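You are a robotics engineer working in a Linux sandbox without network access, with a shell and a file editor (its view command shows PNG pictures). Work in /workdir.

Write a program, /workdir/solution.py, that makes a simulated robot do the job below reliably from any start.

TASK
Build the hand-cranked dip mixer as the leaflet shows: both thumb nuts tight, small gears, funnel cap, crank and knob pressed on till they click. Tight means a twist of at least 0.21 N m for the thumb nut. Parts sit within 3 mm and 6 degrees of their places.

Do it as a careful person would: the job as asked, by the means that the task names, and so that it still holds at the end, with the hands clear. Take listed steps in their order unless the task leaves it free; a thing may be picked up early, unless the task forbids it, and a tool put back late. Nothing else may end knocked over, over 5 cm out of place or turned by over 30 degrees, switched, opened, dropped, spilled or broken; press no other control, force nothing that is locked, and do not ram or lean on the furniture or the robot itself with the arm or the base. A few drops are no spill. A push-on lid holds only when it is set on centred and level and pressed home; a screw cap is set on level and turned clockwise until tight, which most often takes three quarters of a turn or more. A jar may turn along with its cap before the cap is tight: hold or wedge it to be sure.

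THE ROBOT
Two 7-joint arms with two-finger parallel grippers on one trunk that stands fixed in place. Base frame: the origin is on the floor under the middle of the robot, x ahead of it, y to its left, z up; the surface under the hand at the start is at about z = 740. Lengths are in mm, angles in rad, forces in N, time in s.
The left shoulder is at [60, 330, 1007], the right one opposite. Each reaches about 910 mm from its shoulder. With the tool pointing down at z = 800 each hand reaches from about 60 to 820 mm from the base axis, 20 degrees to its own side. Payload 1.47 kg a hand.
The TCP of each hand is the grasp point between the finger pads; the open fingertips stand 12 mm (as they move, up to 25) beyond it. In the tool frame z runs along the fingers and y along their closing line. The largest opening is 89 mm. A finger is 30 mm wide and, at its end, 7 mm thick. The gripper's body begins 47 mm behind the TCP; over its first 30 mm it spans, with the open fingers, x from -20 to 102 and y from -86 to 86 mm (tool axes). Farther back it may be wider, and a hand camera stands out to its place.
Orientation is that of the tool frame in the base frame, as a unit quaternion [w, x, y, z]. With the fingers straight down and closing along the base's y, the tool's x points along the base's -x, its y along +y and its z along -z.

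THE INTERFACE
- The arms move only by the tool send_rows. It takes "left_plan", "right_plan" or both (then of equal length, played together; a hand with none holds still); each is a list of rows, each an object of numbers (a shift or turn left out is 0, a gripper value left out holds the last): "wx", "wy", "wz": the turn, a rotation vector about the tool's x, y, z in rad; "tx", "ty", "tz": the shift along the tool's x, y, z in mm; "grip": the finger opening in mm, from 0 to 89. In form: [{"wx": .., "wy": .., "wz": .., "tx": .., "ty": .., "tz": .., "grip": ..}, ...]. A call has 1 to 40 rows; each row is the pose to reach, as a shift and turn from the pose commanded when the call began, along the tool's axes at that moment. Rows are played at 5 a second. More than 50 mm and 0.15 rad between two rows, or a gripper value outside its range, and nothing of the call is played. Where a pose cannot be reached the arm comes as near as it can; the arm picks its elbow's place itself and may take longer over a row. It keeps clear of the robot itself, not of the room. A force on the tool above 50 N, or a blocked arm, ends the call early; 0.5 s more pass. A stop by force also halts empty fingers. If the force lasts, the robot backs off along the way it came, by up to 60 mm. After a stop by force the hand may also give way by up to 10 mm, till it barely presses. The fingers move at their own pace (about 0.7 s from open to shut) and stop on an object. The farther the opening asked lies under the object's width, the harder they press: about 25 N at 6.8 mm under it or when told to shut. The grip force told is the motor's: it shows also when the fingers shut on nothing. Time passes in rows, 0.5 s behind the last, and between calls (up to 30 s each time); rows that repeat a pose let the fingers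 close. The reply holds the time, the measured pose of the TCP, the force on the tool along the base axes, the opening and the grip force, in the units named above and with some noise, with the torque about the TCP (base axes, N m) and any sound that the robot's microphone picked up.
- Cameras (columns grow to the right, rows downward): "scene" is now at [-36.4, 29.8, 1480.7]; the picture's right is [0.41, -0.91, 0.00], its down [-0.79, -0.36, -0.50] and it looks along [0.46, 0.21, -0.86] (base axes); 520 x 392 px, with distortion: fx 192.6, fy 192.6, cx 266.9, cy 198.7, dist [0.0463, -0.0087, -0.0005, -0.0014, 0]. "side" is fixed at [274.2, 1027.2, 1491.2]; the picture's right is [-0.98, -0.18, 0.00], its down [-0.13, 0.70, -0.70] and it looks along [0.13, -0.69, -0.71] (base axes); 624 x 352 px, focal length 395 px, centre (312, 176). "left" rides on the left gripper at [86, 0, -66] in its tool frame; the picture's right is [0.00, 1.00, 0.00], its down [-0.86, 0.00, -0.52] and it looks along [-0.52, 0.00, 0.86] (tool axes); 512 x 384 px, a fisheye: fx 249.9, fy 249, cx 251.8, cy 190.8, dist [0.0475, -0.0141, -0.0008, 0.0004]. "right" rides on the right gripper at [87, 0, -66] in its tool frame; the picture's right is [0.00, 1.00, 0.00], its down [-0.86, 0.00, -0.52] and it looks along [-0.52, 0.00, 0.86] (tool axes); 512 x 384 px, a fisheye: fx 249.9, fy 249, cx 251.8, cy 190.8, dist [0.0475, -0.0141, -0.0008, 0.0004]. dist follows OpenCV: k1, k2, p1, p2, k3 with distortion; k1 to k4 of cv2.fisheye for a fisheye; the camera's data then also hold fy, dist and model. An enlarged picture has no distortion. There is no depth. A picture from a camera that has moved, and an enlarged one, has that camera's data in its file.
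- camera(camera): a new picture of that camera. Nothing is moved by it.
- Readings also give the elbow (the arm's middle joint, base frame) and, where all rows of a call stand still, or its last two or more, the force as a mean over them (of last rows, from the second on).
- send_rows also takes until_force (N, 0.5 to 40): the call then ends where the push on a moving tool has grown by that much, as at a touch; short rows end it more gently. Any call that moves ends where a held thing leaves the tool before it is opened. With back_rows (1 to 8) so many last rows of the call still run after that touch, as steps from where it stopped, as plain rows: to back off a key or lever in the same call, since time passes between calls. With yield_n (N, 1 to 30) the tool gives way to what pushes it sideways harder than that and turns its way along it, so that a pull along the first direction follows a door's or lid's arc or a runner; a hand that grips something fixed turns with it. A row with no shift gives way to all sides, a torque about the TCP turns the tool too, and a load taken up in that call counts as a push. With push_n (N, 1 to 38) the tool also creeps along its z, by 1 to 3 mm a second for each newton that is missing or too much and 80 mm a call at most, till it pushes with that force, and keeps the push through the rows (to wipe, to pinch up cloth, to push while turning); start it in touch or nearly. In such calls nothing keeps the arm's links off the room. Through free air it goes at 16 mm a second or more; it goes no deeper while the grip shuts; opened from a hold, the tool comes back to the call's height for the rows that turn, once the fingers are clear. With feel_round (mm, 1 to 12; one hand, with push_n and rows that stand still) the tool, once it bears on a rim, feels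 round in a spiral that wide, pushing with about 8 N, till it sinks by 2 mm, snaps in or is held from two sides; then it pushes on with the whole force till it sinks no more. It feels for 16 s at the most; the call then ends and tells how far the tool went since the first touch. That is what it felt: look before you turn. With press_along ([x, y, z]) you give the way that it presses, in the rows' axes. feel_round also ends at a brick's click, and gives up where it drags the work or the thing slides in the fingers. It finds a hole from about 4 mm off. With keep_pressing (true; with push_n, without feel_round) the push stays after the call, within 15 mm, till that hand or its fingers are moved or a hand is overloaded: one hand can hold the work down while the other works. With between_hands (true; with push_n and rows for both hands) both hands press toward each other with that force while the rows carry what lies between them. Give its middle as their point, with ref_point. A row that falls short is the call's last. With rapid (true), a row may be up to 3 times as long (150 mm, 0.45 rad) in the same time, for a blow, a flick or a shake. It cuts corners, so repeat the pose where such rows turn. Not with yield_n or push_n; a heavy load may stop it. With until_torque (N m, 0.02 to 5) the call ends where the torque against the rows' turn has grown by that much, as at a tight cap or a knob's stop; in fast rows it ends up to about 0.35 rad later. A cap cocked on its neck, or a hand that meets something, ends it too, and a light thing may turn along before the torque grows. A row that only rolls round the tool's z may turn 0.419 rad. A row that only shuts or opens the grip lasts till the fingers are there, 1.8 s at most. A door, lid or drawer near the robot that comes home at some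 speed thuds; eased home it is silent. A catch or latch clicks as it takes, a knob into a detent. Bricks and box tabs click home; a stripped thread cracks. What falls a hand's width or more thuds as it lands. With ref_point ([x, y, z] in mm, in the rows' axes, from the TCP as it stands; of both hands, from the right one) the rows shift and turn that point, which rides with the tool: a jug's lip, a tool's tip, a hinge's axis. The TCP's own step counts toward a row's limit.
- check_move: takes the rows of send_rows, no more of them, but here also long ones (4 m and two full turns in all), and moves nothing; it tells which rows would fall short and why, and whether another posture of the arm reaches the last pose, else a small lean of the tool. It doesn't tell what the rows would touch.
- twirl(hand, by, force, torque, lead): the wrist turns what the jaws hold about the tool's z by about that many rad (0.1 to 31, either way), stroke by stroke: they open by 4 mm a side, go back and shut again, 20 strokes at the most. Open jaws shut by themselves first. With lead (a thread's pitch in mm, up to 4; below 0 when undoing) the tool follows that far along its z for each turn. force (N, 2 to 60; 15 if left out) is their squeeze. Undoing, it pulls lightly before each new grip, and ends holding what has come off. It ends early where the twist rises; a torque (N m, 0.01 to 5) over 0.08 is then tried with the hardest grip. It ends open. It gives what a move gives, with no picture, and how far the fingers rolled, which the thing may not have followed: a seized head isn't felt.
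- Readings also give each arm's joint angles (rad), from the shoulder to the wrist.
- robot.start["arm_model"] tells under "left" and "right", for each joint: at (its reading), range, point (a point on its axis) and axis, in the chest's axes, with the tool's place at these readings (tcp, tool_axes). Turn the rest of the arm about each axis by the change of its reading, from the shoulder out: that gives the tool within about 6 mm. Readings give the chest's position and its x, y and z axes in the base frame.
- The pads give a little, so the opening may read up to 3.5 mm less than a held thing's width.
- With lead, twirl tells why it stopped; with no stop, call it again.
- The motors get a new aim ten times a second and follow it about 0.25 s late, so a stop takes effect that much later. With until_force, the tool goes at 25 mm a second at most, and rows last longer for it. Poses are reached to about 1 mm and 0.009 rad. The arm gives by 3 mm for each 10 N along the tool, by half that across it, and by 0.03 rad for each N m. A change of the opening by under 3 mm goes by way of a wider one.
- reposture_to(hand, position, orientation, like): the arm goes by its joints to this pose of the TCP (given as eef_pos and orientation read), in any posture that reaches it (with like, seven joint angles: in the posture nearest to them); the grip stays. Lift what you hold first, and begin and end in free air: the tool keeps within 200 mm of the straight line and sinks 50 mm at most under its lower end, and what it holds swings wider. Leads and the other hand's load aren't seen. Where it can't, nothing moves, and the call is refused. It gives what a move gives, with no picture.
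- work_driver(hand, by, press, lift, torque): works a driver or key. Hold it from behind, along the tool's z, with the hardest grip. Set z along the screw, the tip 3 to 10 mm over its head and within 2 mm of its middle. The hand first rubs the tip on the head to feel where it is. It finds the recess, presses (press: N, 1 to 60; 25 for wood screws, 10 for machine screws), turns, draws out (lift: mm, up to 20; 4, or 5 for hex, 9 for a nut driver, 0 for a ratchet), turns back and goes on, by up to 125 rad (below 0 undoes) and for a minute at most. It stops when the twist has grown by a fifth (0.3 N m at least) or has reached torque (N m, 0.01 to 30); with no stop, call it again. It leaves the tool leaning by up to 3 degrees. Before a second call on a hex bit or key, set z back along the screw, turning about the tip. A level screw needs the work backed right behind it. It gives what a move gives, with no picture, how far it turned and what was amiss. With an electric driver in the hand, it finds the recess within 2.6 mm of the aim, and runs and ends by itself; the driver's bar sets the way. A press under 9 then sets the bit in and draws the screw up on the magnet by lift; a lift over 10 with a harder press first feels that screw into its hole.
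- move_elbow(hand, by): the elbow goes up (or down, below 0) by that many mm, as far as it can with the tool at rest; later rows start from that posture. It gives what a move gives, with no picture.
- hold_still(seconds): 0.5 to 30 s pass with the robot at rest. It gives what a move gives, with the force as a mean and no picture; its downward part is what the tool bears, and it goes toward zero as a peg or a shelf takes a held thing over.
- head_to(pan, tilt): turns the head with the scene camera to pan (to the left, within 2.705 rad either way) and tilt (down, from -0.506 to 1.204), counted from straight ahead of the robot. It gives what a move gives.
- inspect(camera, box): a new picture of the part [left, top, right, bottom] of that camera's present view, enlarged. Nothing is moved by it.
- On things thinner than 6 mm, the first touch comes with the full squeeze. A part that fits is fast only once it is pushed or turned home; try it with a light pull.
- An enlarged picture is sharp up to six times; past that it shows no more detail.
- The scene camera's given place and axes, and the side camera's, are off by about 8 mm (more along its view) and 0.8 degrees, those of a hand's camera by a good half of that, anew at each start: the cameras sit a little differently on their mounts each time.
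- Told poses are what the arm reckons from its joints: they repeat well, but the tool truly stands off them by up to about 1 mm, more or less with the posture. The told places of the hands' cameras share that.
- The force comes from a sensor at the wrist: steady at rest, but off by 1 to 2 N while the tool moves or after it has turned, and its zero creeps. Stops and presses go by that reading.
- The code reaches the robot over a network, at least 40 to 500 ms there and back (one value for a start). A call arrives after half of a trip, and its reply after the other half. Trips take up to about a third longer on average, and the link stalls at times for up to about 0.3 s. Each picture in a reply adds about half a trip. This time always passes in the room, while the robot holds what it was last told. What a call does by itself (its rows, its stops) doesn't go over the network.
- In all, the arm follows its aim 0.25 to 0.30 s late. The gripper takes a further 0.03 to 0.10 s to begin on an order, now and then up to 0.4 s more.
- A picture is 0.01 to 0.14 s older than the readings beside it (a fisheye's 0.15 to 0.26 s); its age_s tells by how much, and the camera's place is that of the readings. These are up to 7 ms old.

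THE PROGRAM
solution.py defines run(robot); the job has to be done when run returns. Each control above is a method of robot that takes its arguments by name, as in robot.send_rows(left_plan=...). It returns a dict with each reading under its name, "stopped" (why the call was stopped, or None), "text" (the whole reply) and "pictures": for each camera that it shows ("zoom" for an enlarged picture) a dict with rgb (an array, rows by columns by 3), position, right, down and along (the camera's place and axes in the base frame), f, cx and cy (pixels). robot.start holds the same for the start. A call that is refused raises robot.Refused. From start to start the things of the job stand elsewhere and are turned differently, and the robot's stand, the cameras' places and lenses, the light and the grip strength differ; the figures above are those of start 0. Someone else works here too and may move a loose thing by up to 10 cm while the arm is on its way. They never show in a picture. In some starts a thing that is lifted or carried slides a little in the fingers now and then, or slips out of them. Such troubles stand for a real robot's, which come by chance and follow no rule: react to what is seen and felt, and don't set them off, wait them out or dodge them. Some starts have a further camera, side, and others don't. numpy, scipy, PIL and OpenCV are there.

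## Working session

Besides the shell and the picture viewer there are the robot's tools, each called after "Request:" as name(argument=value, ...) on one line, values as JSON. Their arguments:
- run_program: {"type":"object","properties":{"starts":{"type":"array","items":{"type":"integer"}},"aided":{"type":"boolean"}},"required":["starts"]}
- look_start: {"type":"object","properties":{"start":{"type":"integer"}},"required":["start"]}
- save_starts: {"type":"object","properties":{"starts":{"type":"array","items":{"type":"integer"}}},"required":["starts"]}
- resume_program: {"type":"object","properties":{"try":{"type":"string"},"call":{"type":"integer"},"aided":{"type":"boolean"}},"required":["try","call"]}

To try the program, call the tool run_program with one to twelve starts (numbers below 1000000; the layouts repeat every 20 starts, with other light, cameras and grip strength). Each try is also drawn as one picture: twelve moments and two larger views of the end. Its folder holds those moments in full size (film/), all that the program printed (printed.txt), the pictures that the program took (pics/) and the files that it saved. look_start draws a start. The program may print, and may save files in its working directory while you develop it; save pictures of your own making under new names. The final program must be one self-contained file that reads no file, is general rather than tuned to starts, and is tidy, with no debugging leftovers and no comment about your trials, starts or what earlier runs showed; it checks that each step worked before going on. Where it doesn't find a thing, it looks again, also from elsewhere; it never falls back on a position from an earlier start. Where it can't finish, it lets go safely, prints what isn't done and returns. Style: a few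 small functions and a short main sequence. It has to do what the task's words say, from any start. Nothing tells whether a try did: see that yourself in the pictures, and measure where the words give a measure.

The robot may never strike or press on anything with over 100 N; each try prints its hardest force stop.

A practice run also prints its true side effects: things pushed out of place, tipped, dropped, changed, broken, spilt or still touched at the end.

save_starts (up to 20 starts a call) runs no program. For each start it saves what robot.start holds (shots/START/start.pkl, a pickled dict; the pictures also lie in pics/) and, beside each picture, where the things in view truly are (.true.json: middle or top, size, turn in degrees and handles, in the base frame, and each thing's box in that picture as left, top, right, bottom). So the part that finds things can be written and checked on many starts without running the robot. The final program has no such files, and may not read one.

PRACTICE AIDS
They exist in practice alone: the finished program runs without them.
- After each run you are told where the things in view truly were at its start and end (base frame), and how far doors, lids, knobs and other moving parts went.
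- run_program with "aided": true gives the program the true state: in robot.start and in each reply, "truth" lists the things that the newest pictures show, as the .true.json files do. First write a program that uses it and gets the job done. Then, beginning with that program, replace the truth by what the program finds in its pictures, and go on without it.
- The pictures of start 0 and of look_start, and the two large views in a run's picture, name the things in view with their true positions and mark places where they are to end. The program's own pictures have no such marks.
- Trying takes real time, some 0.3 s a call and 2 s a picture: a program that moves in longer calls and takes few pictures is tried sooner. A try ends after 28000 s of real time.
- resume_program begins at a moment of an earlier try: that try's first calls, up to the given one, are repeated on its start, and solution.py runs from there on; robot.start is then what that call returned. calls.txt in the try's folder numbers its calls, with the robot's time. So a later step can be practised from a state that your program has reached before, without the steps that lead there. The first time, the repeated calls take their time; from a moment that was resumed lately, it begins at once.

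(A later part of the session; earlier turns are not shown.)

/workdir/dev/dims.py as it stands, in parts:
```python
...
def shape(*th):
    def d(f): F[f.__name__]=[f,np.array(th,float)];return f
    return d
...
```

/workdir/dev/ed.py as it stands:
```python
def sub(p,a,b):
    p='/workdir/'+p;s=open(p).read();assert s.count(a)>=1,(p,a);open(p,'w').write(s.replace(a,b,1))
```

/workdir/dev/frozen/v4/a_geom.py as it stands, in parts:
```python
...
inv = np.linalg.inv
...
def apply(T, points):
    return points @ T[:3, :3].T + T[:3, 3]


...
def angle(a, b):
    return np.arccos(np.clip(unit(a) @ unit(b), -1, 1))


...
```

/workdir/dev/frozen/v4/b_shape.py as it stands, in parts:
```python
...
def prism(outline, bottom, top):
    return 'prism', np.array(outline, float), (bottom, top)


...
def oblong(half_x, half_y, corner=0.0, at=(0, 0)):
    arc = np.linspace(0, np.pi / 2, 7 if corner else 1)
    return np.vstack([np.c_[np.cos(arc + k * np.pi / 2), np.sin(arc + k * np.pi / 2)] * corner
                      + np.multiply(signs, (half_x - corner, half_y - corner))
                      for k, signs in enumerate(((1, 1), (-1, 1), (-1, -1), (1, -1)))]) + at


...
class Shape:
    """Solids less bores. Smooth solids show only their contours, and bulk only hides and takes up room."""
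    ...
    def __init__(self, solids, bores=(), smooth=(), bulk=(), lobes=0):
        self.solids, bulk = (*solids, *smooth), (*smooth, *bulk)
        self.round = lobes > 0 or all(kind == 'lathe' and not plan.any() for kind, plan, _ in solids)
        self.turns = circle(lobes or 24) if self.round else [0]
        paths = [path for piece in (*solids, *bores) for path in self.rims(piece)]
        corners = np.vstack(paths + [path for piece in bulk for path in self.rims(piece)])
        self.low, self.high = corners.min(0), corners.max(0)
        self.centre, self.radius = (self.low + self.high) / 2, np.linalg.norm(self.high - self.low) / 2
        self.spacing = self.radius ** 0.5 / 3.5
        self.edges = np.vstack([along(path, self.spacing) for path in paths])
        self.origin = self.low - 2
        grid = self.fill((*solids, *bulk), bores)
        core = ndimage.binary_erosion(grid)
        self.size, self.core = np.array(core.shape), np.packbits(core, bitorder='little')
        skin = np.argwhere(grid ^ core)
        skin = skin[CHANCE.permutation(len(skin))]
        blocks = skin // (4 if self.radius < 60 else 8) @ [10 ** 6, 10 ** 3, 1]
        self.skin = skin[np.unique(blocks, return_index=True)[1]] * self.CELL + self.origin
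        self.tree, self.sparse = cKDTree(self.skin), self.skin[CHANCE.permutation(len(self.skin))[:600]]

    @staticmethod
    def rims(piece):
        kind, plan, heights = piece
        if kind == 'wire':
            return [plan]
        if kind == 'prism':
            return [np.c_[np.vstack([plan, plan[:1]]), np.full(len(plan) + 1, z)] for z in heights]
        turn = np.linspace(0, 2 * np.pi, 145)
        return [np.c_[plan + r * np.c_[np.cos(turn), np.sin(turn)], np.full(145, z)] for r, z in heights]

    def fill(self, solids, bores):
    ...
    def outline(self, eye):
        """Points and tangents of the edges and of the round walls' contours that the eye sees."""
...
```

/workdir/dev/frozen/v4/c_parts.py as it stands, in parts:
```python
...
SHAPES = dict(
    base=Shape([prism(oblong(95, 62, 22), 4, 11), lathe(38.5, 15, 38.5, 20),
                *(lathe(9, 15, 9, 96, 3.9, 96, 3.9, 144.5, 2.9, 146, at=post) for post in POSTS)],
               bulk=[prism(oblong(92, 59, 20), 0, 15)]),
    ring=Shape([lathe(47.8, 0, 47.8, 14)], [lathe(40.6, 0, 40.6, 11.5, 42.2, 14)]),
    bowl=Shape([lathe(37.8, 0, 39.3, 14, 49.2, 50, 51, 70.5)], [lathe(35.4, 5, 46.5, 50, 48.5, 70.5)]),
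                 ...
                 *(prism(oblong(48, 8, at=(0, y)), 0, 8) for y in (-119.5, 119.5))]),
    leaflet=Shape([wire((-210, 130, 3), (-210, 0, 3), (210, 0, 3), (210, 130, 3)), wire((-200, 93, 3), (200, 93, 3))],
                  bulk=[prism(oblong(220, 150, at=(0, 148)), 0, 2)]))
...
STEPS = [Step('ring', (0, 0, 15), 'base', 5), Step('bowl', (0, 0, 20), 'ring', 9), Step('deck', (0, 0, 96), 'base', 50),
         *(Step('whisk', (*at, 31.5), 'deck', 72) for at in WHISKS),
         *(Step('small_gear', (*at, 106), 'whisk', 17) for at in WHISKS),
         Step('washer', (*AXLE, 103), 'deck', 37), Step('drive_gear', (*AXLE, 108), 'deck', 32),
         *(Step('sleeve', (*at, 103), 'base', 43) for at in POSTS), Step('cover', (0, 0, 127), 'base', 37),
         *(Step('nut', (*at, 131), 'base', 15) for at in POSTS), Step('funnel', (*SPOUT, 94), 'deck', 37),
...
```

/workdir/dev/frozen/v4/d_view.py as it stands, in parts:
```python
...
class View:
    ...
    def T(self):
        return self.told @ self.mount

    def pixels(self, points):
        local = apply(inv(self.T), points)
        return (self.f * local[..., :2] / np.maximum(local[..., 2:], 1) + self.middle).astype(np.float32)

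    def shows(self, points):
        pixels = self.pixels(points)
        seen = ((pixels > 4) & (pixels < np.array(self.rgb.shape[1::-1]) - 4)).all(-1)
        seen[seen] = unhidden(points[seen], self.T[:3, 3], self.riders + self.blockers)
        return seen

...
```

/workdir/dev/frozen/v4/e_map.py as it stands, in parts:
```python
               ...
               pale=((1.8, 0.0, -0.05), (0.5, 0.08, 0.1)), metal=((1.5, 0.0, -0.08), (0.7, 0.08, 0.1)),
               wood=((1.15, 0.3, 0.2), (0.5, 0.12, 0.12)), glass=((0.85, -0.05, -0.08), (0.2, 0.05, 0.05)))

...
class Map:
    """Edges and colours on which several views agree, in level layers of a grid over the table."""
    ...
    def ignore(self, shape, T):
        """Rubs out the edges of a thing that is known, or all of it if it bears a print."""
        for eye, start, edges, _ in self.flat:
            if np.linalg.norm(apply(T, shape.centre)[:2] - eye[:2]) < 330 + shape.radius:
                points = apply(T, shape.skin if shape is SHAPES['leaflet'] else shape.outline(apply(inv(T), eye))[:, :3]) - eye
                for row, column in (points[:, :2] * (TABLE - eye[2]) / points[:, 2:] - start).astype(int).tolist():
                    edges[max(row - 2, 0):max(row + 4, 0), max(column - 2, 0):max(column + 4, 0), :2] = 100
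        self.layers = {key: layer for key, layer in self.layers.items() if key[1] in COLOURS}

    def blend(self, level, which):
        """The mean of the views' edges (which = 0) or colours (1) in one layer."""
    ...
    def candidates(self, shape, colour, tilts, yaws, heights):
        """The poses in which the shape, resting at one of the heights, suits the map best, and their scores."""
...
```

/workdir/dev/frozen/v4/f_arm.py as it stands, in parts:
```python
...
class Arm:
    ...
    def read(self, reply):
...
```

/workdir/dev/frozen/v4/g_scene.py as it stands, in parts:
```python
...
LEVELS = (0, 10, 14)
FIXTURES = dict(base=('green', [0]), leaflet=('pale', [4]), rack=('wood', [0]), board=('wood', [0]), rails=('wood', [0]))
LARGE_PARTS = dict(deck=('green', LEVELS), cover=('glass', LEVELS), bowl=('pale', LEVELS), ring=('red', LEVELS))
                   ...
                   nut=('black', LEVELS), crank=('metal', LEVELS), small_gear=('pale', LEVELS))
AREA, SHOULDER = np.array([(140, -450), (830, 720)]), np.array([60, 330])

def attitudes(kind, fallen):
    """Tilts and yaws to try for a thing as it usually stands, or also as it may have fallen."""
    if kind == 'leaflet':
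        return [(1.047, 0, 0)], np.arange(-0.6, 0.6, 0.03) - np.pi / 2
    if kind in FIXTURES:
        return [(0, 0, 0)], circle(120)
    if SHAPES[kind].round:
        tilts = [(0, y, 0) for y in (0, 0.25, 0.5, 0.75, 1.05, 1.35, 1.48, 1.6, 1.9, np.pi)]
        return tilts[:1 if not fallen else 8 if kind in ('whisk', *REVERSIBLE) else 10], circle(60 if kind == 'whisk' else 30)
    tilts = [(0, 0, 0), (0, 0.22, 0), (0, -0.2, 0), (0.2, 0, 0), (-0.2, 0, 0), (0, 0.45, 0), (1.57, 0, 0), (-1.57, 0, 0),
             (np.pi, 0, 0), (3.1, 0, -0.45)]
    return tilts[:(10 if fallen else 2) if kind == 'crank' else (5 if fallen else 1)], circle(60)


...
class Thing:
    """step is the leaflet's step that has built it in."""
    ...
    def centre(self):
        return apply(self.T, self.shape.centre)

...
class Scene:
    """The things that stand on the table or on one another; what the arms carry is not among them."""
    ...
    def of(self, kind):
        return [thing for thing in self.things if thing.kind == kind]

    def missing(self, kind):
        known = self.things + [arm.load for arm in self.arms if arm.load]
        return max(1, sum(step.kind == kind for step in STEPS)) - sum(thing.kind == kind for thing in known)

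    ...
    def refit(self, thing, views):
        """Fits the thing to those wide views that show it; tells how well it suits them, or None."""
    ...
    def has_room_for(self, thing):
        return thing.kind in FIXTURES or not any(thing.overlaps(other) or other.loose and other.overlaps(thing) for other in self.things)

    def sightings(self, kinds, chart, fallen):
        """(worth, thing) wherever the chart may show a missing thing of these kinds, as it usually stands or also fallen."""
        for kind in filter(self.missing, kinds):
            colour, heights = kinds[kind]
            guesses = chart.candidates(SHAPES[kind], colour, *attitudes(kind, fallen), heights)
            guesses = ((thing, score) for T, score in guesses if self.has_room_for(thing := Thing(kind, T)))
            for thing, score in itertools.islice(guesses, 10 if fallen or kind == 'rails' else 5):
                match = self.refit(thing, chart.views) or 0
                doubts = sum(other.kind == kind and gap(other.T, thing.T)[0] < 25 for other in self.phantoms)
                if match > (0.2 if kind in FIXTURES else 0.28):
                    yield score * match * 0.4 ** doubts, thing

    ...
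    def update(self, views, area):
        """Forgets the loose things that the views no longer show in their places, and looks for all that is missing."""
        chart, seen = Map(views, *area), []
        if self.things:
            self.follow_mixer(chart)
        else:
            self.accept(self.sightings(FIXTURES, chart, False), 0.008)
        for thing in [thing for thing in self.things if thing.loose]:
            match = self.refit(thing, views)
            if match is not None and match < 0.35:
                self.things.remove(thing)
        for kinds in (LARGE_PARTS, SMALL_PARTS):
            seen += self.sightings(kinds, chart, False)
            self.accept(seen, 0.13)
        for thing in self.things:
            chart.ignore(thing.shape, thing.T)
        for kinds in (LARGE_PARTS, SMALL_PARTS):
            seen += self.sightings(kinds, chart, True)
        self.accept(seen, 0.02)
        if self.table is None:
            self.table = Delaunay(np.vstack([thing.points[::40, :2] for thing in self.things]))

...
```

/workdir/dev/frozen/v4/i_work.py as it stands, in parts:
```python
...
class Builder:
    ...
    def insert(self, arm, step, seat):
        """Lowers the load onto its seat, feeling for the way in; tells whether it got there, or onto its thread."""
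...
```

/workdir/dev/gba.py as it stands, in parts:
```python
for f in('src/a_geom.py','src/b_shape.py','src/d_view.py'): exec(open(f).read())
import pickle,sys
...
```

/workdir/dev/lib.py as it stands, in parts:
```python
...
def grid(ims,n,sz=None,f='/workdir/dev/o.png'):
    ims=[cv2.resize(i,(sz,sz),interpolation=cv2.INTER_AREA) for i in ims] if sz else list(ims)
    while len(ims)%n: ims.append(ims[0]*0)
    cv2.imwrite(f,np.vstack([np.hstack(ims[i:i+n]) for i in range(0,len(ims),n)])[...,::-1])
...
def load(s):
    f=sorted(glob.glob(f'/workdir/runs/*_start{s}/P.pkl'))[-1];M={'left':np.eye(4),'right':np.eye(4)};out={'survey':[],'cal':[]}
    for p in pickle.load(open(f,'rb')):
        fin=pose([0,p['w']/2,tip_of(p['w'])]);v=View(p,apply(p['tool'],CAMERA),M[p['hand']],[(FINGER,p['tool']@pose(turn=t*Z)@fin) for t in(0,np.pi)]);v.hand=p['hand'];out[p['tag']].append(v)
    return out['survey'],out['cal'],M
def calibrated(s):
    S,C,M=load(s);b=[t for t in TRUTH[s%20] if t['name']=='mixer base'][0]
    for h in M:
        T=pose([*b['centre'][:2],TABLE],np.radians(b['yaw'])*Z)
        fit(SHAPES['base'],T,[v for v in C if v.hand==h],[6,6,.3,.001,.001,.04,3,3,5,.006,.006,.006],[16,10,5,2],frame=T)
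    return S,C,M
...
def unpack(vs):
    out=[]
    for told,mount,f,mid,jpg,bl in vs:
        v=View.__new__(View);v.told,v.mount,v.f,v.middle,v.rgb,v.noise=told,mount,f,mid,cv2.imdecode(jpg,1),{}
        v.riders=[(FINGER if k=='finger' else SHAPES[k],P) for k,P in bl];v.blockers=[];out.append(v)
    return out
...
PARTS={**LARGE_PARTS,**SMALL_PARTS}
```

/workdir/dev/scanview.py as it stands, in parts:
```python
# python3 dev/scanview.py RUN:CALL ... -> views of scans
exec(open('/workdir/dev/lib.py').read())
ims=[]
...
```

```bash
cd /workdir && cat > /tmp/pk.py <<'P'
exec(open('/workdir/dev/lib.py').read())
S,C,M=calibrated(22)
P=np.array([400,-385,770.]);vs=[v for v in S if v.shows(P[None]).all()];print(len(vs),[v.T[:3,3].round() for v in vs])
ims=[]
for v in vs[:8]:
    u=v.pixels(P[None])[0].astype(int);c=cv2.getRectSubPix(v.rgb,(130,130),u.tolist());ims.append(cv2.resize(c,(390,390),interpolation=cv2.INTER_CUBIC))
ch=Map(S,(330,-560),(740,-250))
while len(ims)%4: ims.append(ims[0]*0)
for lv in(0,8,16,22,26,30,34,38):
    e=np.linalg.norm(ch.blend(lv,0),axis=2);im=cv2.resize(np.uint8(np.clip(e*220,0,255))[::-1,::-1],(390,390),interpolation=cv2.INTER_CUBIC);im=np.dstack([im]*3);cv2.putText(im,str(lv*2.5),(5,20),0,.7,(255,255,0));ims.append(im)
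grid(ims,4)
c=ch.blend(4,1);print('tray',c[120,90],c[80,70],c[150,55]);print('pack',ch.blend(26,1)[36,87])
P
OMP_NUM_THREADS=1 python3 /tmp/pk.py
```

```text
6 [array([ 491., -217., 1124.]), array([ 381., -217., 1125.]), array([ 272., -217., 1124.]), array([ 273., -358., 1125.]), array([ 383., -357., 1124.]), array([ 491., -359., 1125.])]
tray [ 0.97 -0.18 -0.19] [1.02 0.26 0.39] [0.84 0.   0.01]
pack [ 1.19 -0.33 -0.51]
```

View /workdir/dev/o.png

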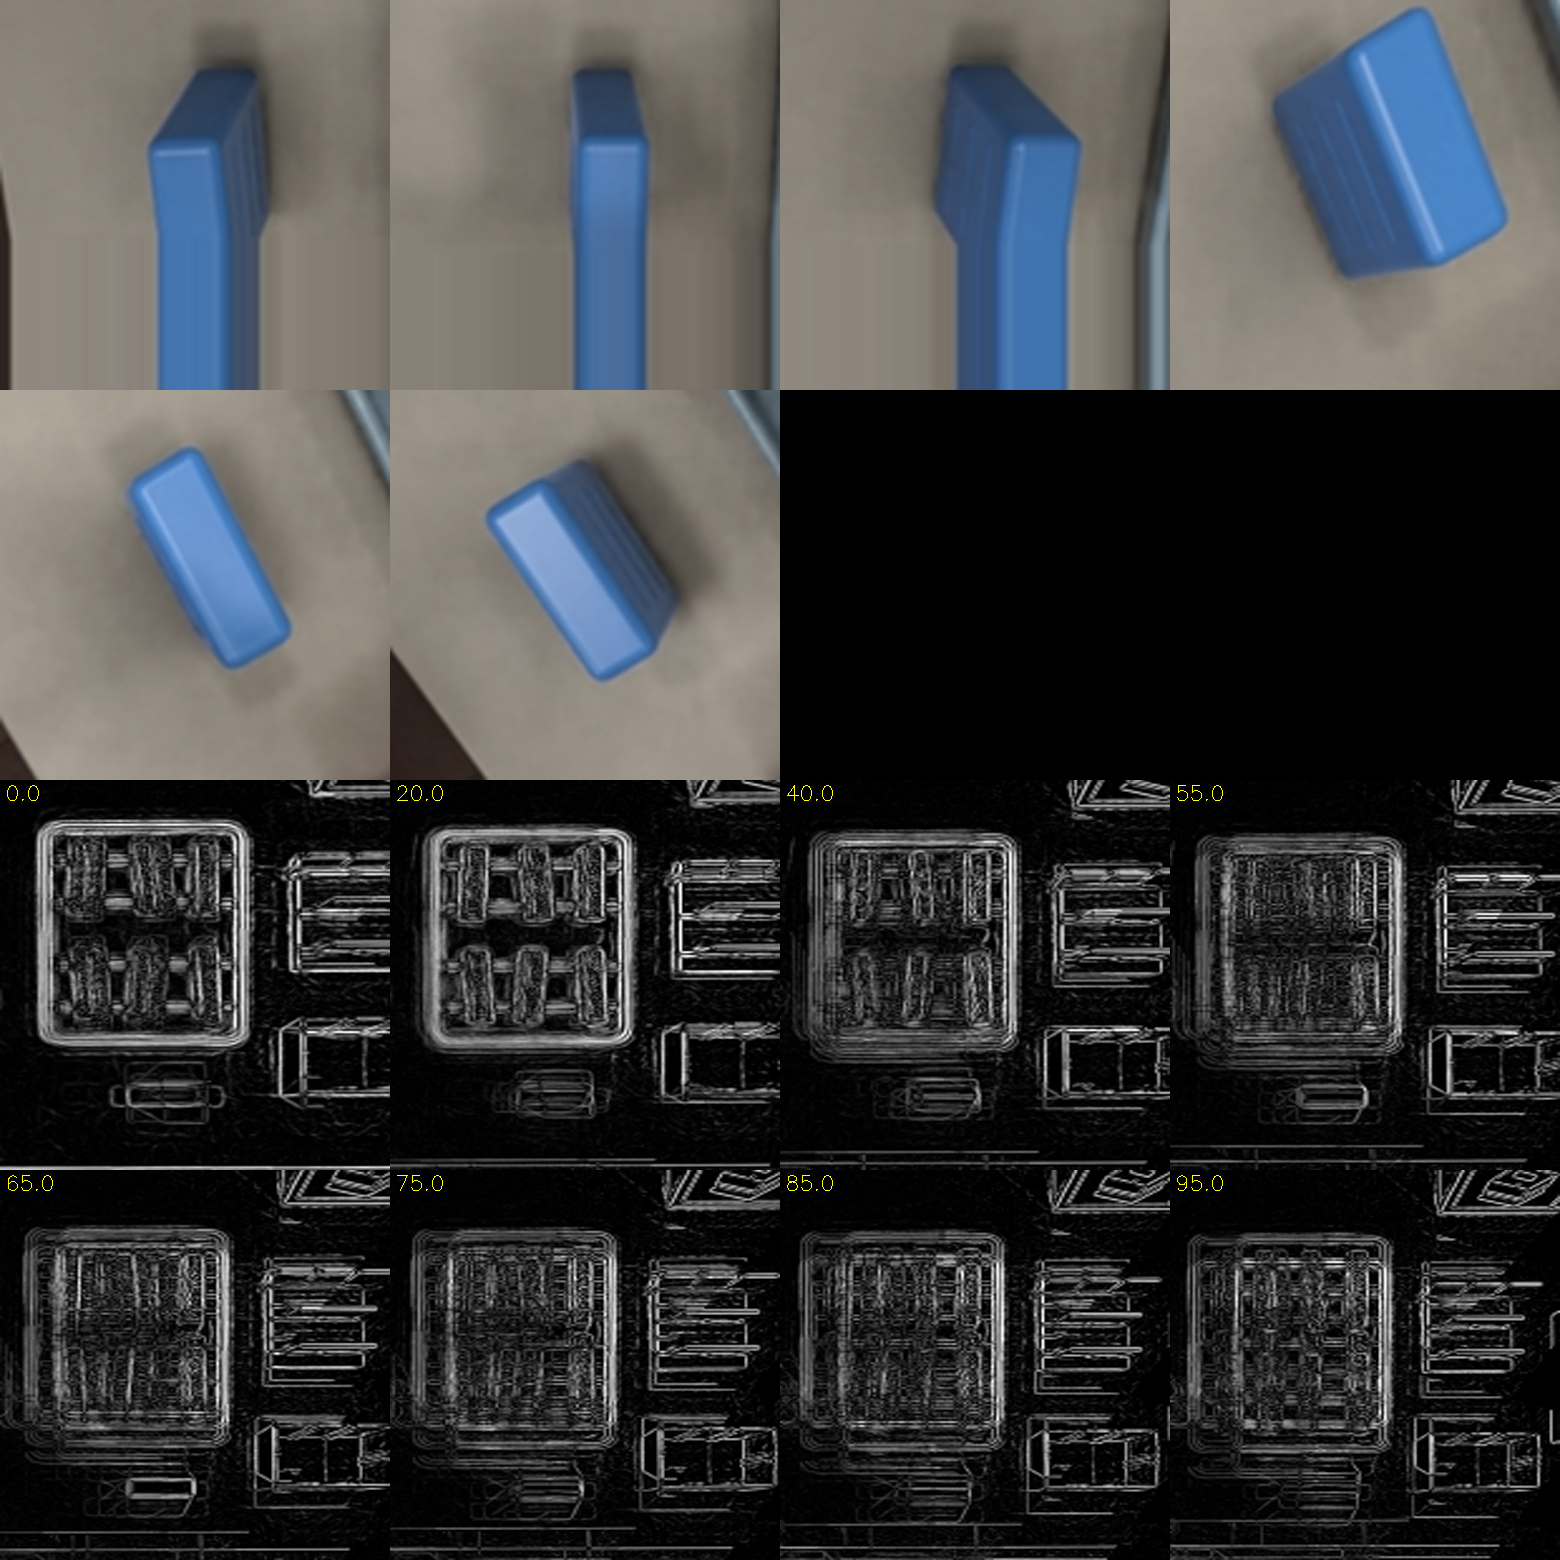

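```bash
cd /workdir && python3 - <<'P'
import sys;sys.path.insert(0,'dev')
from ed import sub
sub('src/b_shape.py','''        turn = np.linspace(0, 2 * np.pi, 145)
        return [np.c_[plan + r * np.c_[np.cos(turn), np.sin(turn)], np.full(145, z)] for r, z in heights]
''','''        turn, bends = np.linspace(0, 2 * np.pi, 145), np.diff(np.arctan2(*np.diff(heights, axis=0).T))
        return [np.c_[plan + r * np.c_[np.cos(turn), np.sin(turn)], np.full(145, z)]
                for (r, z), bend in zip(heights, [1, *np.abs(bends), 1]) if bend > least_bend]
''')
sub('src/b_shape.py','def rims(piece):','def rims(piece, least_bend):')
sub('src/b_shape.py','''        self.solids, bulk = (*solids, *smooth), (*smooth, *bulk)
''','''        self.solids = (*solids, *smooth)
''')
sub('src/b_shape.py','''        paths = [path for piece in (*solids, *bores) for path in self.rims(piece)]
        corners = np.vstack(paths + [path for piece in bulk for path in self.rims(piece)])
''','''        corners = np.vstack([path for piece in (*self.solids, *bulk) for path in self.rims(piece, -1)])
''')
sub('src/b_shape.py','for path in paths])','for piece in (*solids, *bores) for path in self.rims(piece, 0.3)])')
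sub('src/b_shape.py','self.fill((*solids, *bulk), bores)','self.fill((*self.solids, *bulk), bores)')
sub('src/c_parts.py','''    leaflet=Shape(''','''    tray=Shape([prism(oblong(113, 78, 14), 11, 13)], bulk=[prism(oblong(113, 78, 14), 0, 13), prism(oblong(100, 62), 0, 26)]),
    ice_pack=Shape([prism(oblong(26, 9, 2), 1, 63)]),
    leaflet=Shape(''')
sub('src/e_map.py','''(0.2, 0.05, 0.05)))''','''(0.2, 0.05, 0.05)),
               slate=((1.0, -0.15, -0.15), (0.5, 0.08, 0.1)), blue=((1.1, -0.35, -0.5), (0.5, 0.15, 0.15)))''')
sub('src/e_map.py',"or all of it if it bears a print.","or all of it if it is patterned.")
sub('src/e_map.py','''                points = apply(T, shape.skin if shape is SHAPES['leaflet'] else shape.outline(apply(inv(T), eye))[:, :3]) - eye
''','''                patterned = shape in (SHAPES['leaflet'], SHAPES['tray'])
                points = apply(T, shape.skin if patterned else shape.outline(apply(inv(T), eye))[:, :3]) - eye
''')
sub('src/g_scene.py',"rails=('wood', [0]))","rails=('wood', [0]),\n                tray=('slate', [0]), ice_pack=('blue', [0]))")
sub('src/g_scene.py',"(140, -450)","(140, -560)")
sub('src/g_scene.py',"chart, False), 0.008)","chart, False), 0.03)")
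sub('src/g_scene.py',"yield score * match * 0.4 ** doubts, thing","yield score * match * 0.4 ** doubts * (4 if kind == 'rails' else 1), thing")
sub('src/g_scene.py',"1.6, 1.9, np.pi)","1.6, 2.08, np.pi)")
sub('src/g_scene.py',"self.table = Delaunay(np.vstack([thing.points[::40, :2] for thing in self.things]))","self.table = Delaunay(np.vstack([thing.points[::40, :2] for thing in self.things if thing.kind not in ('tray', 'ice_pack')]))")
P
cat > dev/t_fall.py <<'P'
# python3 dev/t_fall.py RUN:CALL:STATE:kind:x:y  -> candidates for a missing kind on a saved scan
exec(open('/workdir/dev/lib.py').read())
def scanviews(run,call):
    vs=unpack(pickle.load(open(glob.glob(f'/workdir/runs/{run}*/scan{int(call):04d}.pkl')[0],'rb')));M={}
    for v in vs: v.mount=M.setdefault(v.mount.tobytes(),v.mount)
    return vs
def scene_at(run,call):
    f=max((f for f in glob.glob(f'/workdir/runs/{run}*/state*.pkl') if int(f[:-4].split('_')[-1])<=int(call)),key=lambda f:int(f[:-4].split('_')[-1]));s=pickle.load(open(f,'rb'));sc=Scene([])
    for k,T,n in s['things']:
        t=Thing(k,T);t.step=None if n is None else STEPS[n];sc.things.append(t)
    sc.table=Delaunay(s['table']);return sc
if __name__=='__main__':
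  for a in sys.argv[1:]:
    run,call,kind,x,y=a.split(':');P=np.array([float(x),float(y)]);vs=scanviews(run,call);sc=scene_at(run,call)
    while sc.missing(kind)<1 or any(np.linalg.norm(t.centre[:2]-P)<15 for t in sc.of(kind)): sc.things.remove(max((t for t in sc.of(kind) if t.loose),key=lambda t:abs(t.T[2,2])<.9))
    ch=Map(vs,*(AREA if len(vs)>9 else (P-170,P+170)))
    for t in sc.things: ch.ignore(t.shape,t.T)
    g=[(t,s) for T,s in ch.candidates(SHAPES[kind],PARTS[kind][0],*attitudes(kind,True),PARTS[kind][1]) if sc.has_room_for(t:=Thing(kind,T))]
    print(a,len(vs))
    for i,(t,s) in enumerate(g):
        near=np.linalg.norm(t.centre[:2]-P)<15
        if i<4 or near:
            b=round(np.degrees(angle(t.T[:3,2],Z)));m=sc.refit(t,vs) or 0;print('  ',i,'*' if near else ' ',t.centre.round(),b,round(np.degrees(angle(t.T[:3,2],Z))),'score %.3f m %.2f'%(s,m))
P
ls runs/019_start98 | grep scan | tr '\n' ' '; export OMP_NUM_THREADS=1 OPENBLAS_NUM_THREADS=1; python3 dev/t_fall.py 019_start80:556:bowl:418:416 019_start80:656:bowl:418:416
```

```text
scan0186.pkl scan0201.pkl scan0399.pkl scan0424.pkl scan0441.pkl scan0466.pkl scan0565.pkl scan0589.pkl scan0614.pkl scan0713.pkl scan0729.pkl scan0828.pkl scan0854.pkl scan0877.pkl scan0975.pkl scan1003.pkl scan1103.pkl scan1127.pkl scan1151.pkl 019_start80:556:bowl:418:416 5
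   0 * [418. 415. 786.] 85 80 score 0.312 m 0.67
   1   [393. 410. 793.] 92 93 score 0.270 m 0.20
   2 * [418. 415. 786.] 85 80 score 0.232 m 0.68
   3   [437. 407. 793.] 43 42 score 0.190 m 0.22
   4 * [427. 404. 789.] 29 28 score 0.165 m 0.21
019_start80:656:bowl:418:416 32
   0   [230. 270. 795.] 77 77 score 0.377 m 0.50
   1   [231. 246. 798.] 77 77 score 0.347 m 0.56
   2   [227. 293. 785.] 77 77 score 0.327 m 0.49
   3   [229. 204. 793.] 77 77 score 0.313 m 0.59
   17 * [418. 415. 785.] 77 80 score 0.208 m 0.59
   25 * [408. 421. 793.] 92 93 score 0.188 m 0.21
```

```bash
cd /workdir; ls; ls src dev; wc -l src/*.py; cat dev/build.sh; cat dev/x_debug.py
```

```text
__pycache__
dev
pics
runs
shots
solution.py
src
start0
dev:
S
all0.png
all1.png
ba.py
base_lib.py
build.sh
cal_ba.pkl
circ.py
circ2.py
close12.pkl
col.py
d12.pkl
det0.pkl
det1.pkl
det10.pkl
det11.pkl
det12.pkl
det13.pkl
det14.pkl
det15.pkl
det16.pkl
det17.pkl
det18.pkl
det19.pkl
det2.pkl
det3.pkl
det4.pkl
det5.pkl
det6.pkl
det7.pkl
det8.pkl
det9.pkl
dims.py
ed.py
fing.pkl
fing.py
frozen
fv.py
g.py
gba.py
inhand.py
j12.pkl
kin.py
leaf.py
leafA.png
leafAs.png
leafB.png
lf.py
lg.sh
lib.py
libf.py
m0.png
m1.png
m2.png
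m3.png
m4.png
mini.py
models0.py
mosaic.py
mounts.pkl
o.png
o1.png
o2.png
or0.png
or1.png
or10.png
or11.png
or12.png
or13.png
or14.png
or15.png
or16.png
or17.png
or18.png
or19.png
or2.png
or3.png
or4.png
or5.png
or6.png
or7.png
or8.png
or9.png
ortho.py
resume.sh
rz.py
sc0.pkl
sc1.pkl
sc10.pkl
sc11.pkl
sc12.pkl
sc13.pkl
sc14.pkl
sc15.pkl
sc16.pkl
sc17.pkl
sc18.pkl
sc19.pkl
sc2.pkl
sc3.pkl
sc4.pkl
sc5.pkl
sc6.pkl
sc7.pkl
sc8.pkl
sc9.pkl
scanview.py
scene.log
sh.py
sheet.py
t1.png
t2.png
t3.png
t_cal.py
t_det.py
t_det2.py
t_fall.py
t_fix.py
t_fx.py
t_ik.py
t_leaf.py
t_map.py
t_mem.py
t_one.py
t_plan.py
t_rest.py
t_scene.log
t_scene.py
t_scenef.py
tab.py
tomo.py
truth.pkl
x_debug.py
x_probe.py
x_short.py
x_survey.py

src:
a_geom.py
b_shape.py
c_parts.py
d_view.py
e_map.py
f_arm.py
g_scene.py
h_plan.py
i_work.py
   64 src/a_geom.py
  116 src/b_shape.py
   65 src/c_parts.py
  125 src/d_view.py
  129 src/e_map.py
  145 src/f_arm.py
  254 src/g_scene.py
  143 src/h_plan.py
  387 src/i_work.py
 1428 total
#!/bin/bash
# usage: dev/build.sh [extra dev files appended]
cd /workdir; cat src/*.py "$@" > solution.py; python3 -m py_compile solution.py && wc -l solution.py


# ======== development wrapper
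import pickle,base64,zlib,sys,traceback,time
np.set_printoptions(precision=2,suppress=True,linewidth=220)
LOG=open('log.txt','w');NCALL=[0];NOW=[0.];NFIT=[0];KIND={id(s):k for k,s in SHAPES.items()};KEEP=[]
def log(*a):
    print(f'[{NCALL[0]} t{NOW[0]:.0f}]',*a,file=LOG,flush=True)
class Spy:
    def __init__(s,r): s.r=r;s.start=r.start;s.Refused=r.Refused
    def __getattr__(s,name):
        def call(**k):
            NCALL[0]+=1
            try: r=getattr(s.r,name)(**k)
            except s.r.Refused as e: log('REFUSED',name,e,{a:np.round(b,2).tolist() for a,b in k.items() if a in('position','like','box')});raise
            NOW[0]=r.get('time_s',NOW[0])
            if name not in('inspect','hold_still') and (name!='reposture_to' or r['stopped']):
                h=k.get('hand') or ('left' if 'left_plan' in k else 'right');rows=k.get(h+'_plan',[{}])
                extra={a:b for a,b in r.items() if a not in('text','time_s','pictures','stopped','truth') and not a.startswith(('left','right','chest','head ','head,','stopped'))}
                log('   ',name,h[0],len(rows),{a:round(b,2) for a,b in rows[-1].items() if abs(b)>.009 or a=='grip'},{a:(np.round(b,2).tolist() if not isinstance(b,str) else b) for a,b in k.items() if not a.endswith('plan') and a!='hand'} or '','->',np.array(r[h+'_eef_pos']),'F',np.array(r[h+'_contact_force']),'M',np.array(r[h+'_wrist_torque']),'w',r[h+'_width'],'g',r[h+'_grasp_force'],extra or '',r['stopped'] or '',[l for l in r['text'].split('\n') if not l.startswith(('left','right','chest','head','time_s','stopped','heard','the left tool','the right tool'))] or '')
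            return r
        return call
def overlay(v,shape,T0,T,size=400):
    im=v.rgb.copy()
    L=shape.outline(apply(inv(T),v.T[:3,3]));p=apply(T,L[:,:3]);p=p[v.shows(p)]
    for u in v.pixels(p): cv2.circle(im,(u*16).astype(int).tolist(),12,(0,255,255),-1,cv2.LINE_AA,4)
    return cv2.resize(im,(size,size),interpolation=cv2.INTER_AREA)
_fit=fit;QUIET=[0]
def fit(shape,T,views,spread,reaches,frame=None):
    T2,m=_fit(shape,T,views,spread,reaches,frame)
    if not QUIET[0]:
        F=pose(apply(T,shape.centre)) if frame is None else frame;D=inv(F)@T2@inv(T)@F;k=KIND.get(id(shape),'mixer');NFIT[0]+=1
        log(f'  fit#{NFIT[0]}',k,len(views),'m %.2f'%m,'d',D[:3,3],'deg',np.degrees(turn_of(D)),'at',T2[:3,3],'tilt %.1f'%np.degrees(angle(T2[:3,2],Z)))
        if len(views)<3:
            im=np.hstack([overlay(v,shape,T,T2) for v in views]);cv2.putText(im,f'{NFIT[0]} {k} {m:.2f}',(4,16),0,.55,(255,255,0),2)
            cv2.imwrite(f'fit{NFIT[0]:03d}.jpg',im[...,::-1])
            pickle.dump((k,T,T2,spread,reaches,frame,[(v.told,v.mount.copy(),v.f,v.middle,cv2.imencode('.jpg',v.rgb,[1,97])[1],[(KIND.get(id(s),'finger'),P) for s,P in v.riders+v.blockers]) for v in views],[(t.kind,t.T) for t in getattr(shape,'things',[])]),open(f'fit{NFIT[0]:03d}.pkl','wb'))
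    return T2,m
_update=Scene.update
def update(self,views,area):
    QUIET[0]=1;t=time.time();before={id(x):x.centre for x in self.things}
    try: _update(self,views,area)
    finally: QUIET[0]=0
    log('update',len(views),'%.0fs'%(time.time()-t),'missing',[k for k in {**FIXTURES,**LARGE_PARTS,**SMALL_PARTS} if self.missing(k)],'new',[(x.kind,x.centre.round().astype(int).tolist(),round(np.degrees(angle(x.T[:3,2],Z)))) for x in self.things if id(x) not in before])
    if len(views)<10 or before: pickle.dump([(v.told,v.mount.copy(),v.f,v.middle,cv2.imencode('.jpg',v.rgb,[1,95])[1],[]) for v in views],open(f'scan{NCALL[0]:04d}.pkl','wb'))
Scene.update=update
_choose=choose
def choose(arms,thing,*a,**k):
    t=time.time();p=_choose(arms,thing,*a,**k)
    log(' choose',thing.kind,'%.1fs'%(time.time()-t),p and f'{p.arm.side} cost {p.cost:.1f} tilt {np.degrees(p.grip.tilt):.0f} w {p.grip.width} G {p.grip.T[:3,3]}')
    return p
def report(t): log('TROUBLE',t if isinstance(t,Trouble) else traceback.format_exc())
_insert=Builder.insert
def insert(self,arm,step,seat):
    ok=_insert(self,arm,step,seat);log('INSERT',step.kind,ok,'h %.1f'%(arm.load.T[2,3]-seat[2,3]),arm.heard);return ok
Builder.insert=insert
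for _n in('set_aside','set_down','recover','scan','sweep'):
    def _w(self,*a,_f=getattr(Builder,_n),_n=_n):
        log('CALL',_n,*[getattr(x,'kind',None) or getattr(x,'side',x) for x in a[:1]]);return _f(self,*a)
    setattr(Builder,_n,_w)
_am=Scene.adjust_mixer
def am(self,views,point,*a,**k):
    b=self.of('base')[0];T=b.T;m=_am(self,views,point,*a,**k)
    if QUIET[0]: log('MIXER',len(views),'m %.2f'%m,b.T[:3,3]-T[:3,3],'%.1f'%np.degrees(gap(T,b.T)[1]))
    return m
Scene.adjust_mixer=am
def state(b):
    return dict(things=[(t.kind,t.T,t.step and STEPS.index(t.step)) for t in b.scene.things],table=b.scene.table and b.scene.table.points,arms=[{k:v for k,v in vars(a).items() if k not in('robot','load')} for a in b.arms])
_build=Builder.build_in
def build_in(self,step):
    n=STEPS.index(step);log('==== STEP',n,step.kind);pickle.dump(state(self),open(f'state{n:02d}_{NCALL[0]}.pkl','wb'))
    _build(self,step);t=[t for t in self.scene.things if t.step==step][0];B=self.scene.of('base')[0].T;D=inv(B@pose(step.place))@t.T
    log('DONE',n,step.kind,'off',D[:3,3],'tilt %.1f'%np.degrees(angle(t.T[:3,2],Z)),'yaw %.1f'%np.degrees(yaw_of(D)))
Builder.build_in=build_in
RESUME=None
_Binit=Builder.__init__
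def Binit(self,robot):
    if RESUME is None: return _Binit(self,robot)
    s=pickle.loads(zlib.decompress(base64.b64decode(RESUME)));NCALL[0]=s['call'];self.arms=[];self.scene=Scene(self.arms);self.whim=0;self.focus=None;self.upset=False
    for d in s['arms']:
        a=Arm.__new__(Arm);a.__dict__.update(d);a.robot=robot;a.load=None;a.squeezing=False;a.heard='';self.arms.append(a);a.read(robot.hold_still(seconds=.5))
    for k,T,n in s['things']:
        t=Thing(k,T);t.step=None if n is None else STEPS[n];self.scene.things.append(t)
    self.scene.table=Delaunay(s['table']);self.get_bearings=self.clear_site=lambda:None
    done=[t.step for t in self.scene.things];self.build_in=lambda step:None if step in done else Builder.build_in(self,step)
Builder.__init__=Binit
_run=run
def run(robot):
    try: _run(Spy(robot))
    except Exception: log(traceback.format_exc());print(traceback.format_exc()[-300:])
    log('END');print('calls',NCALL[0],'t',NOW[0])
```

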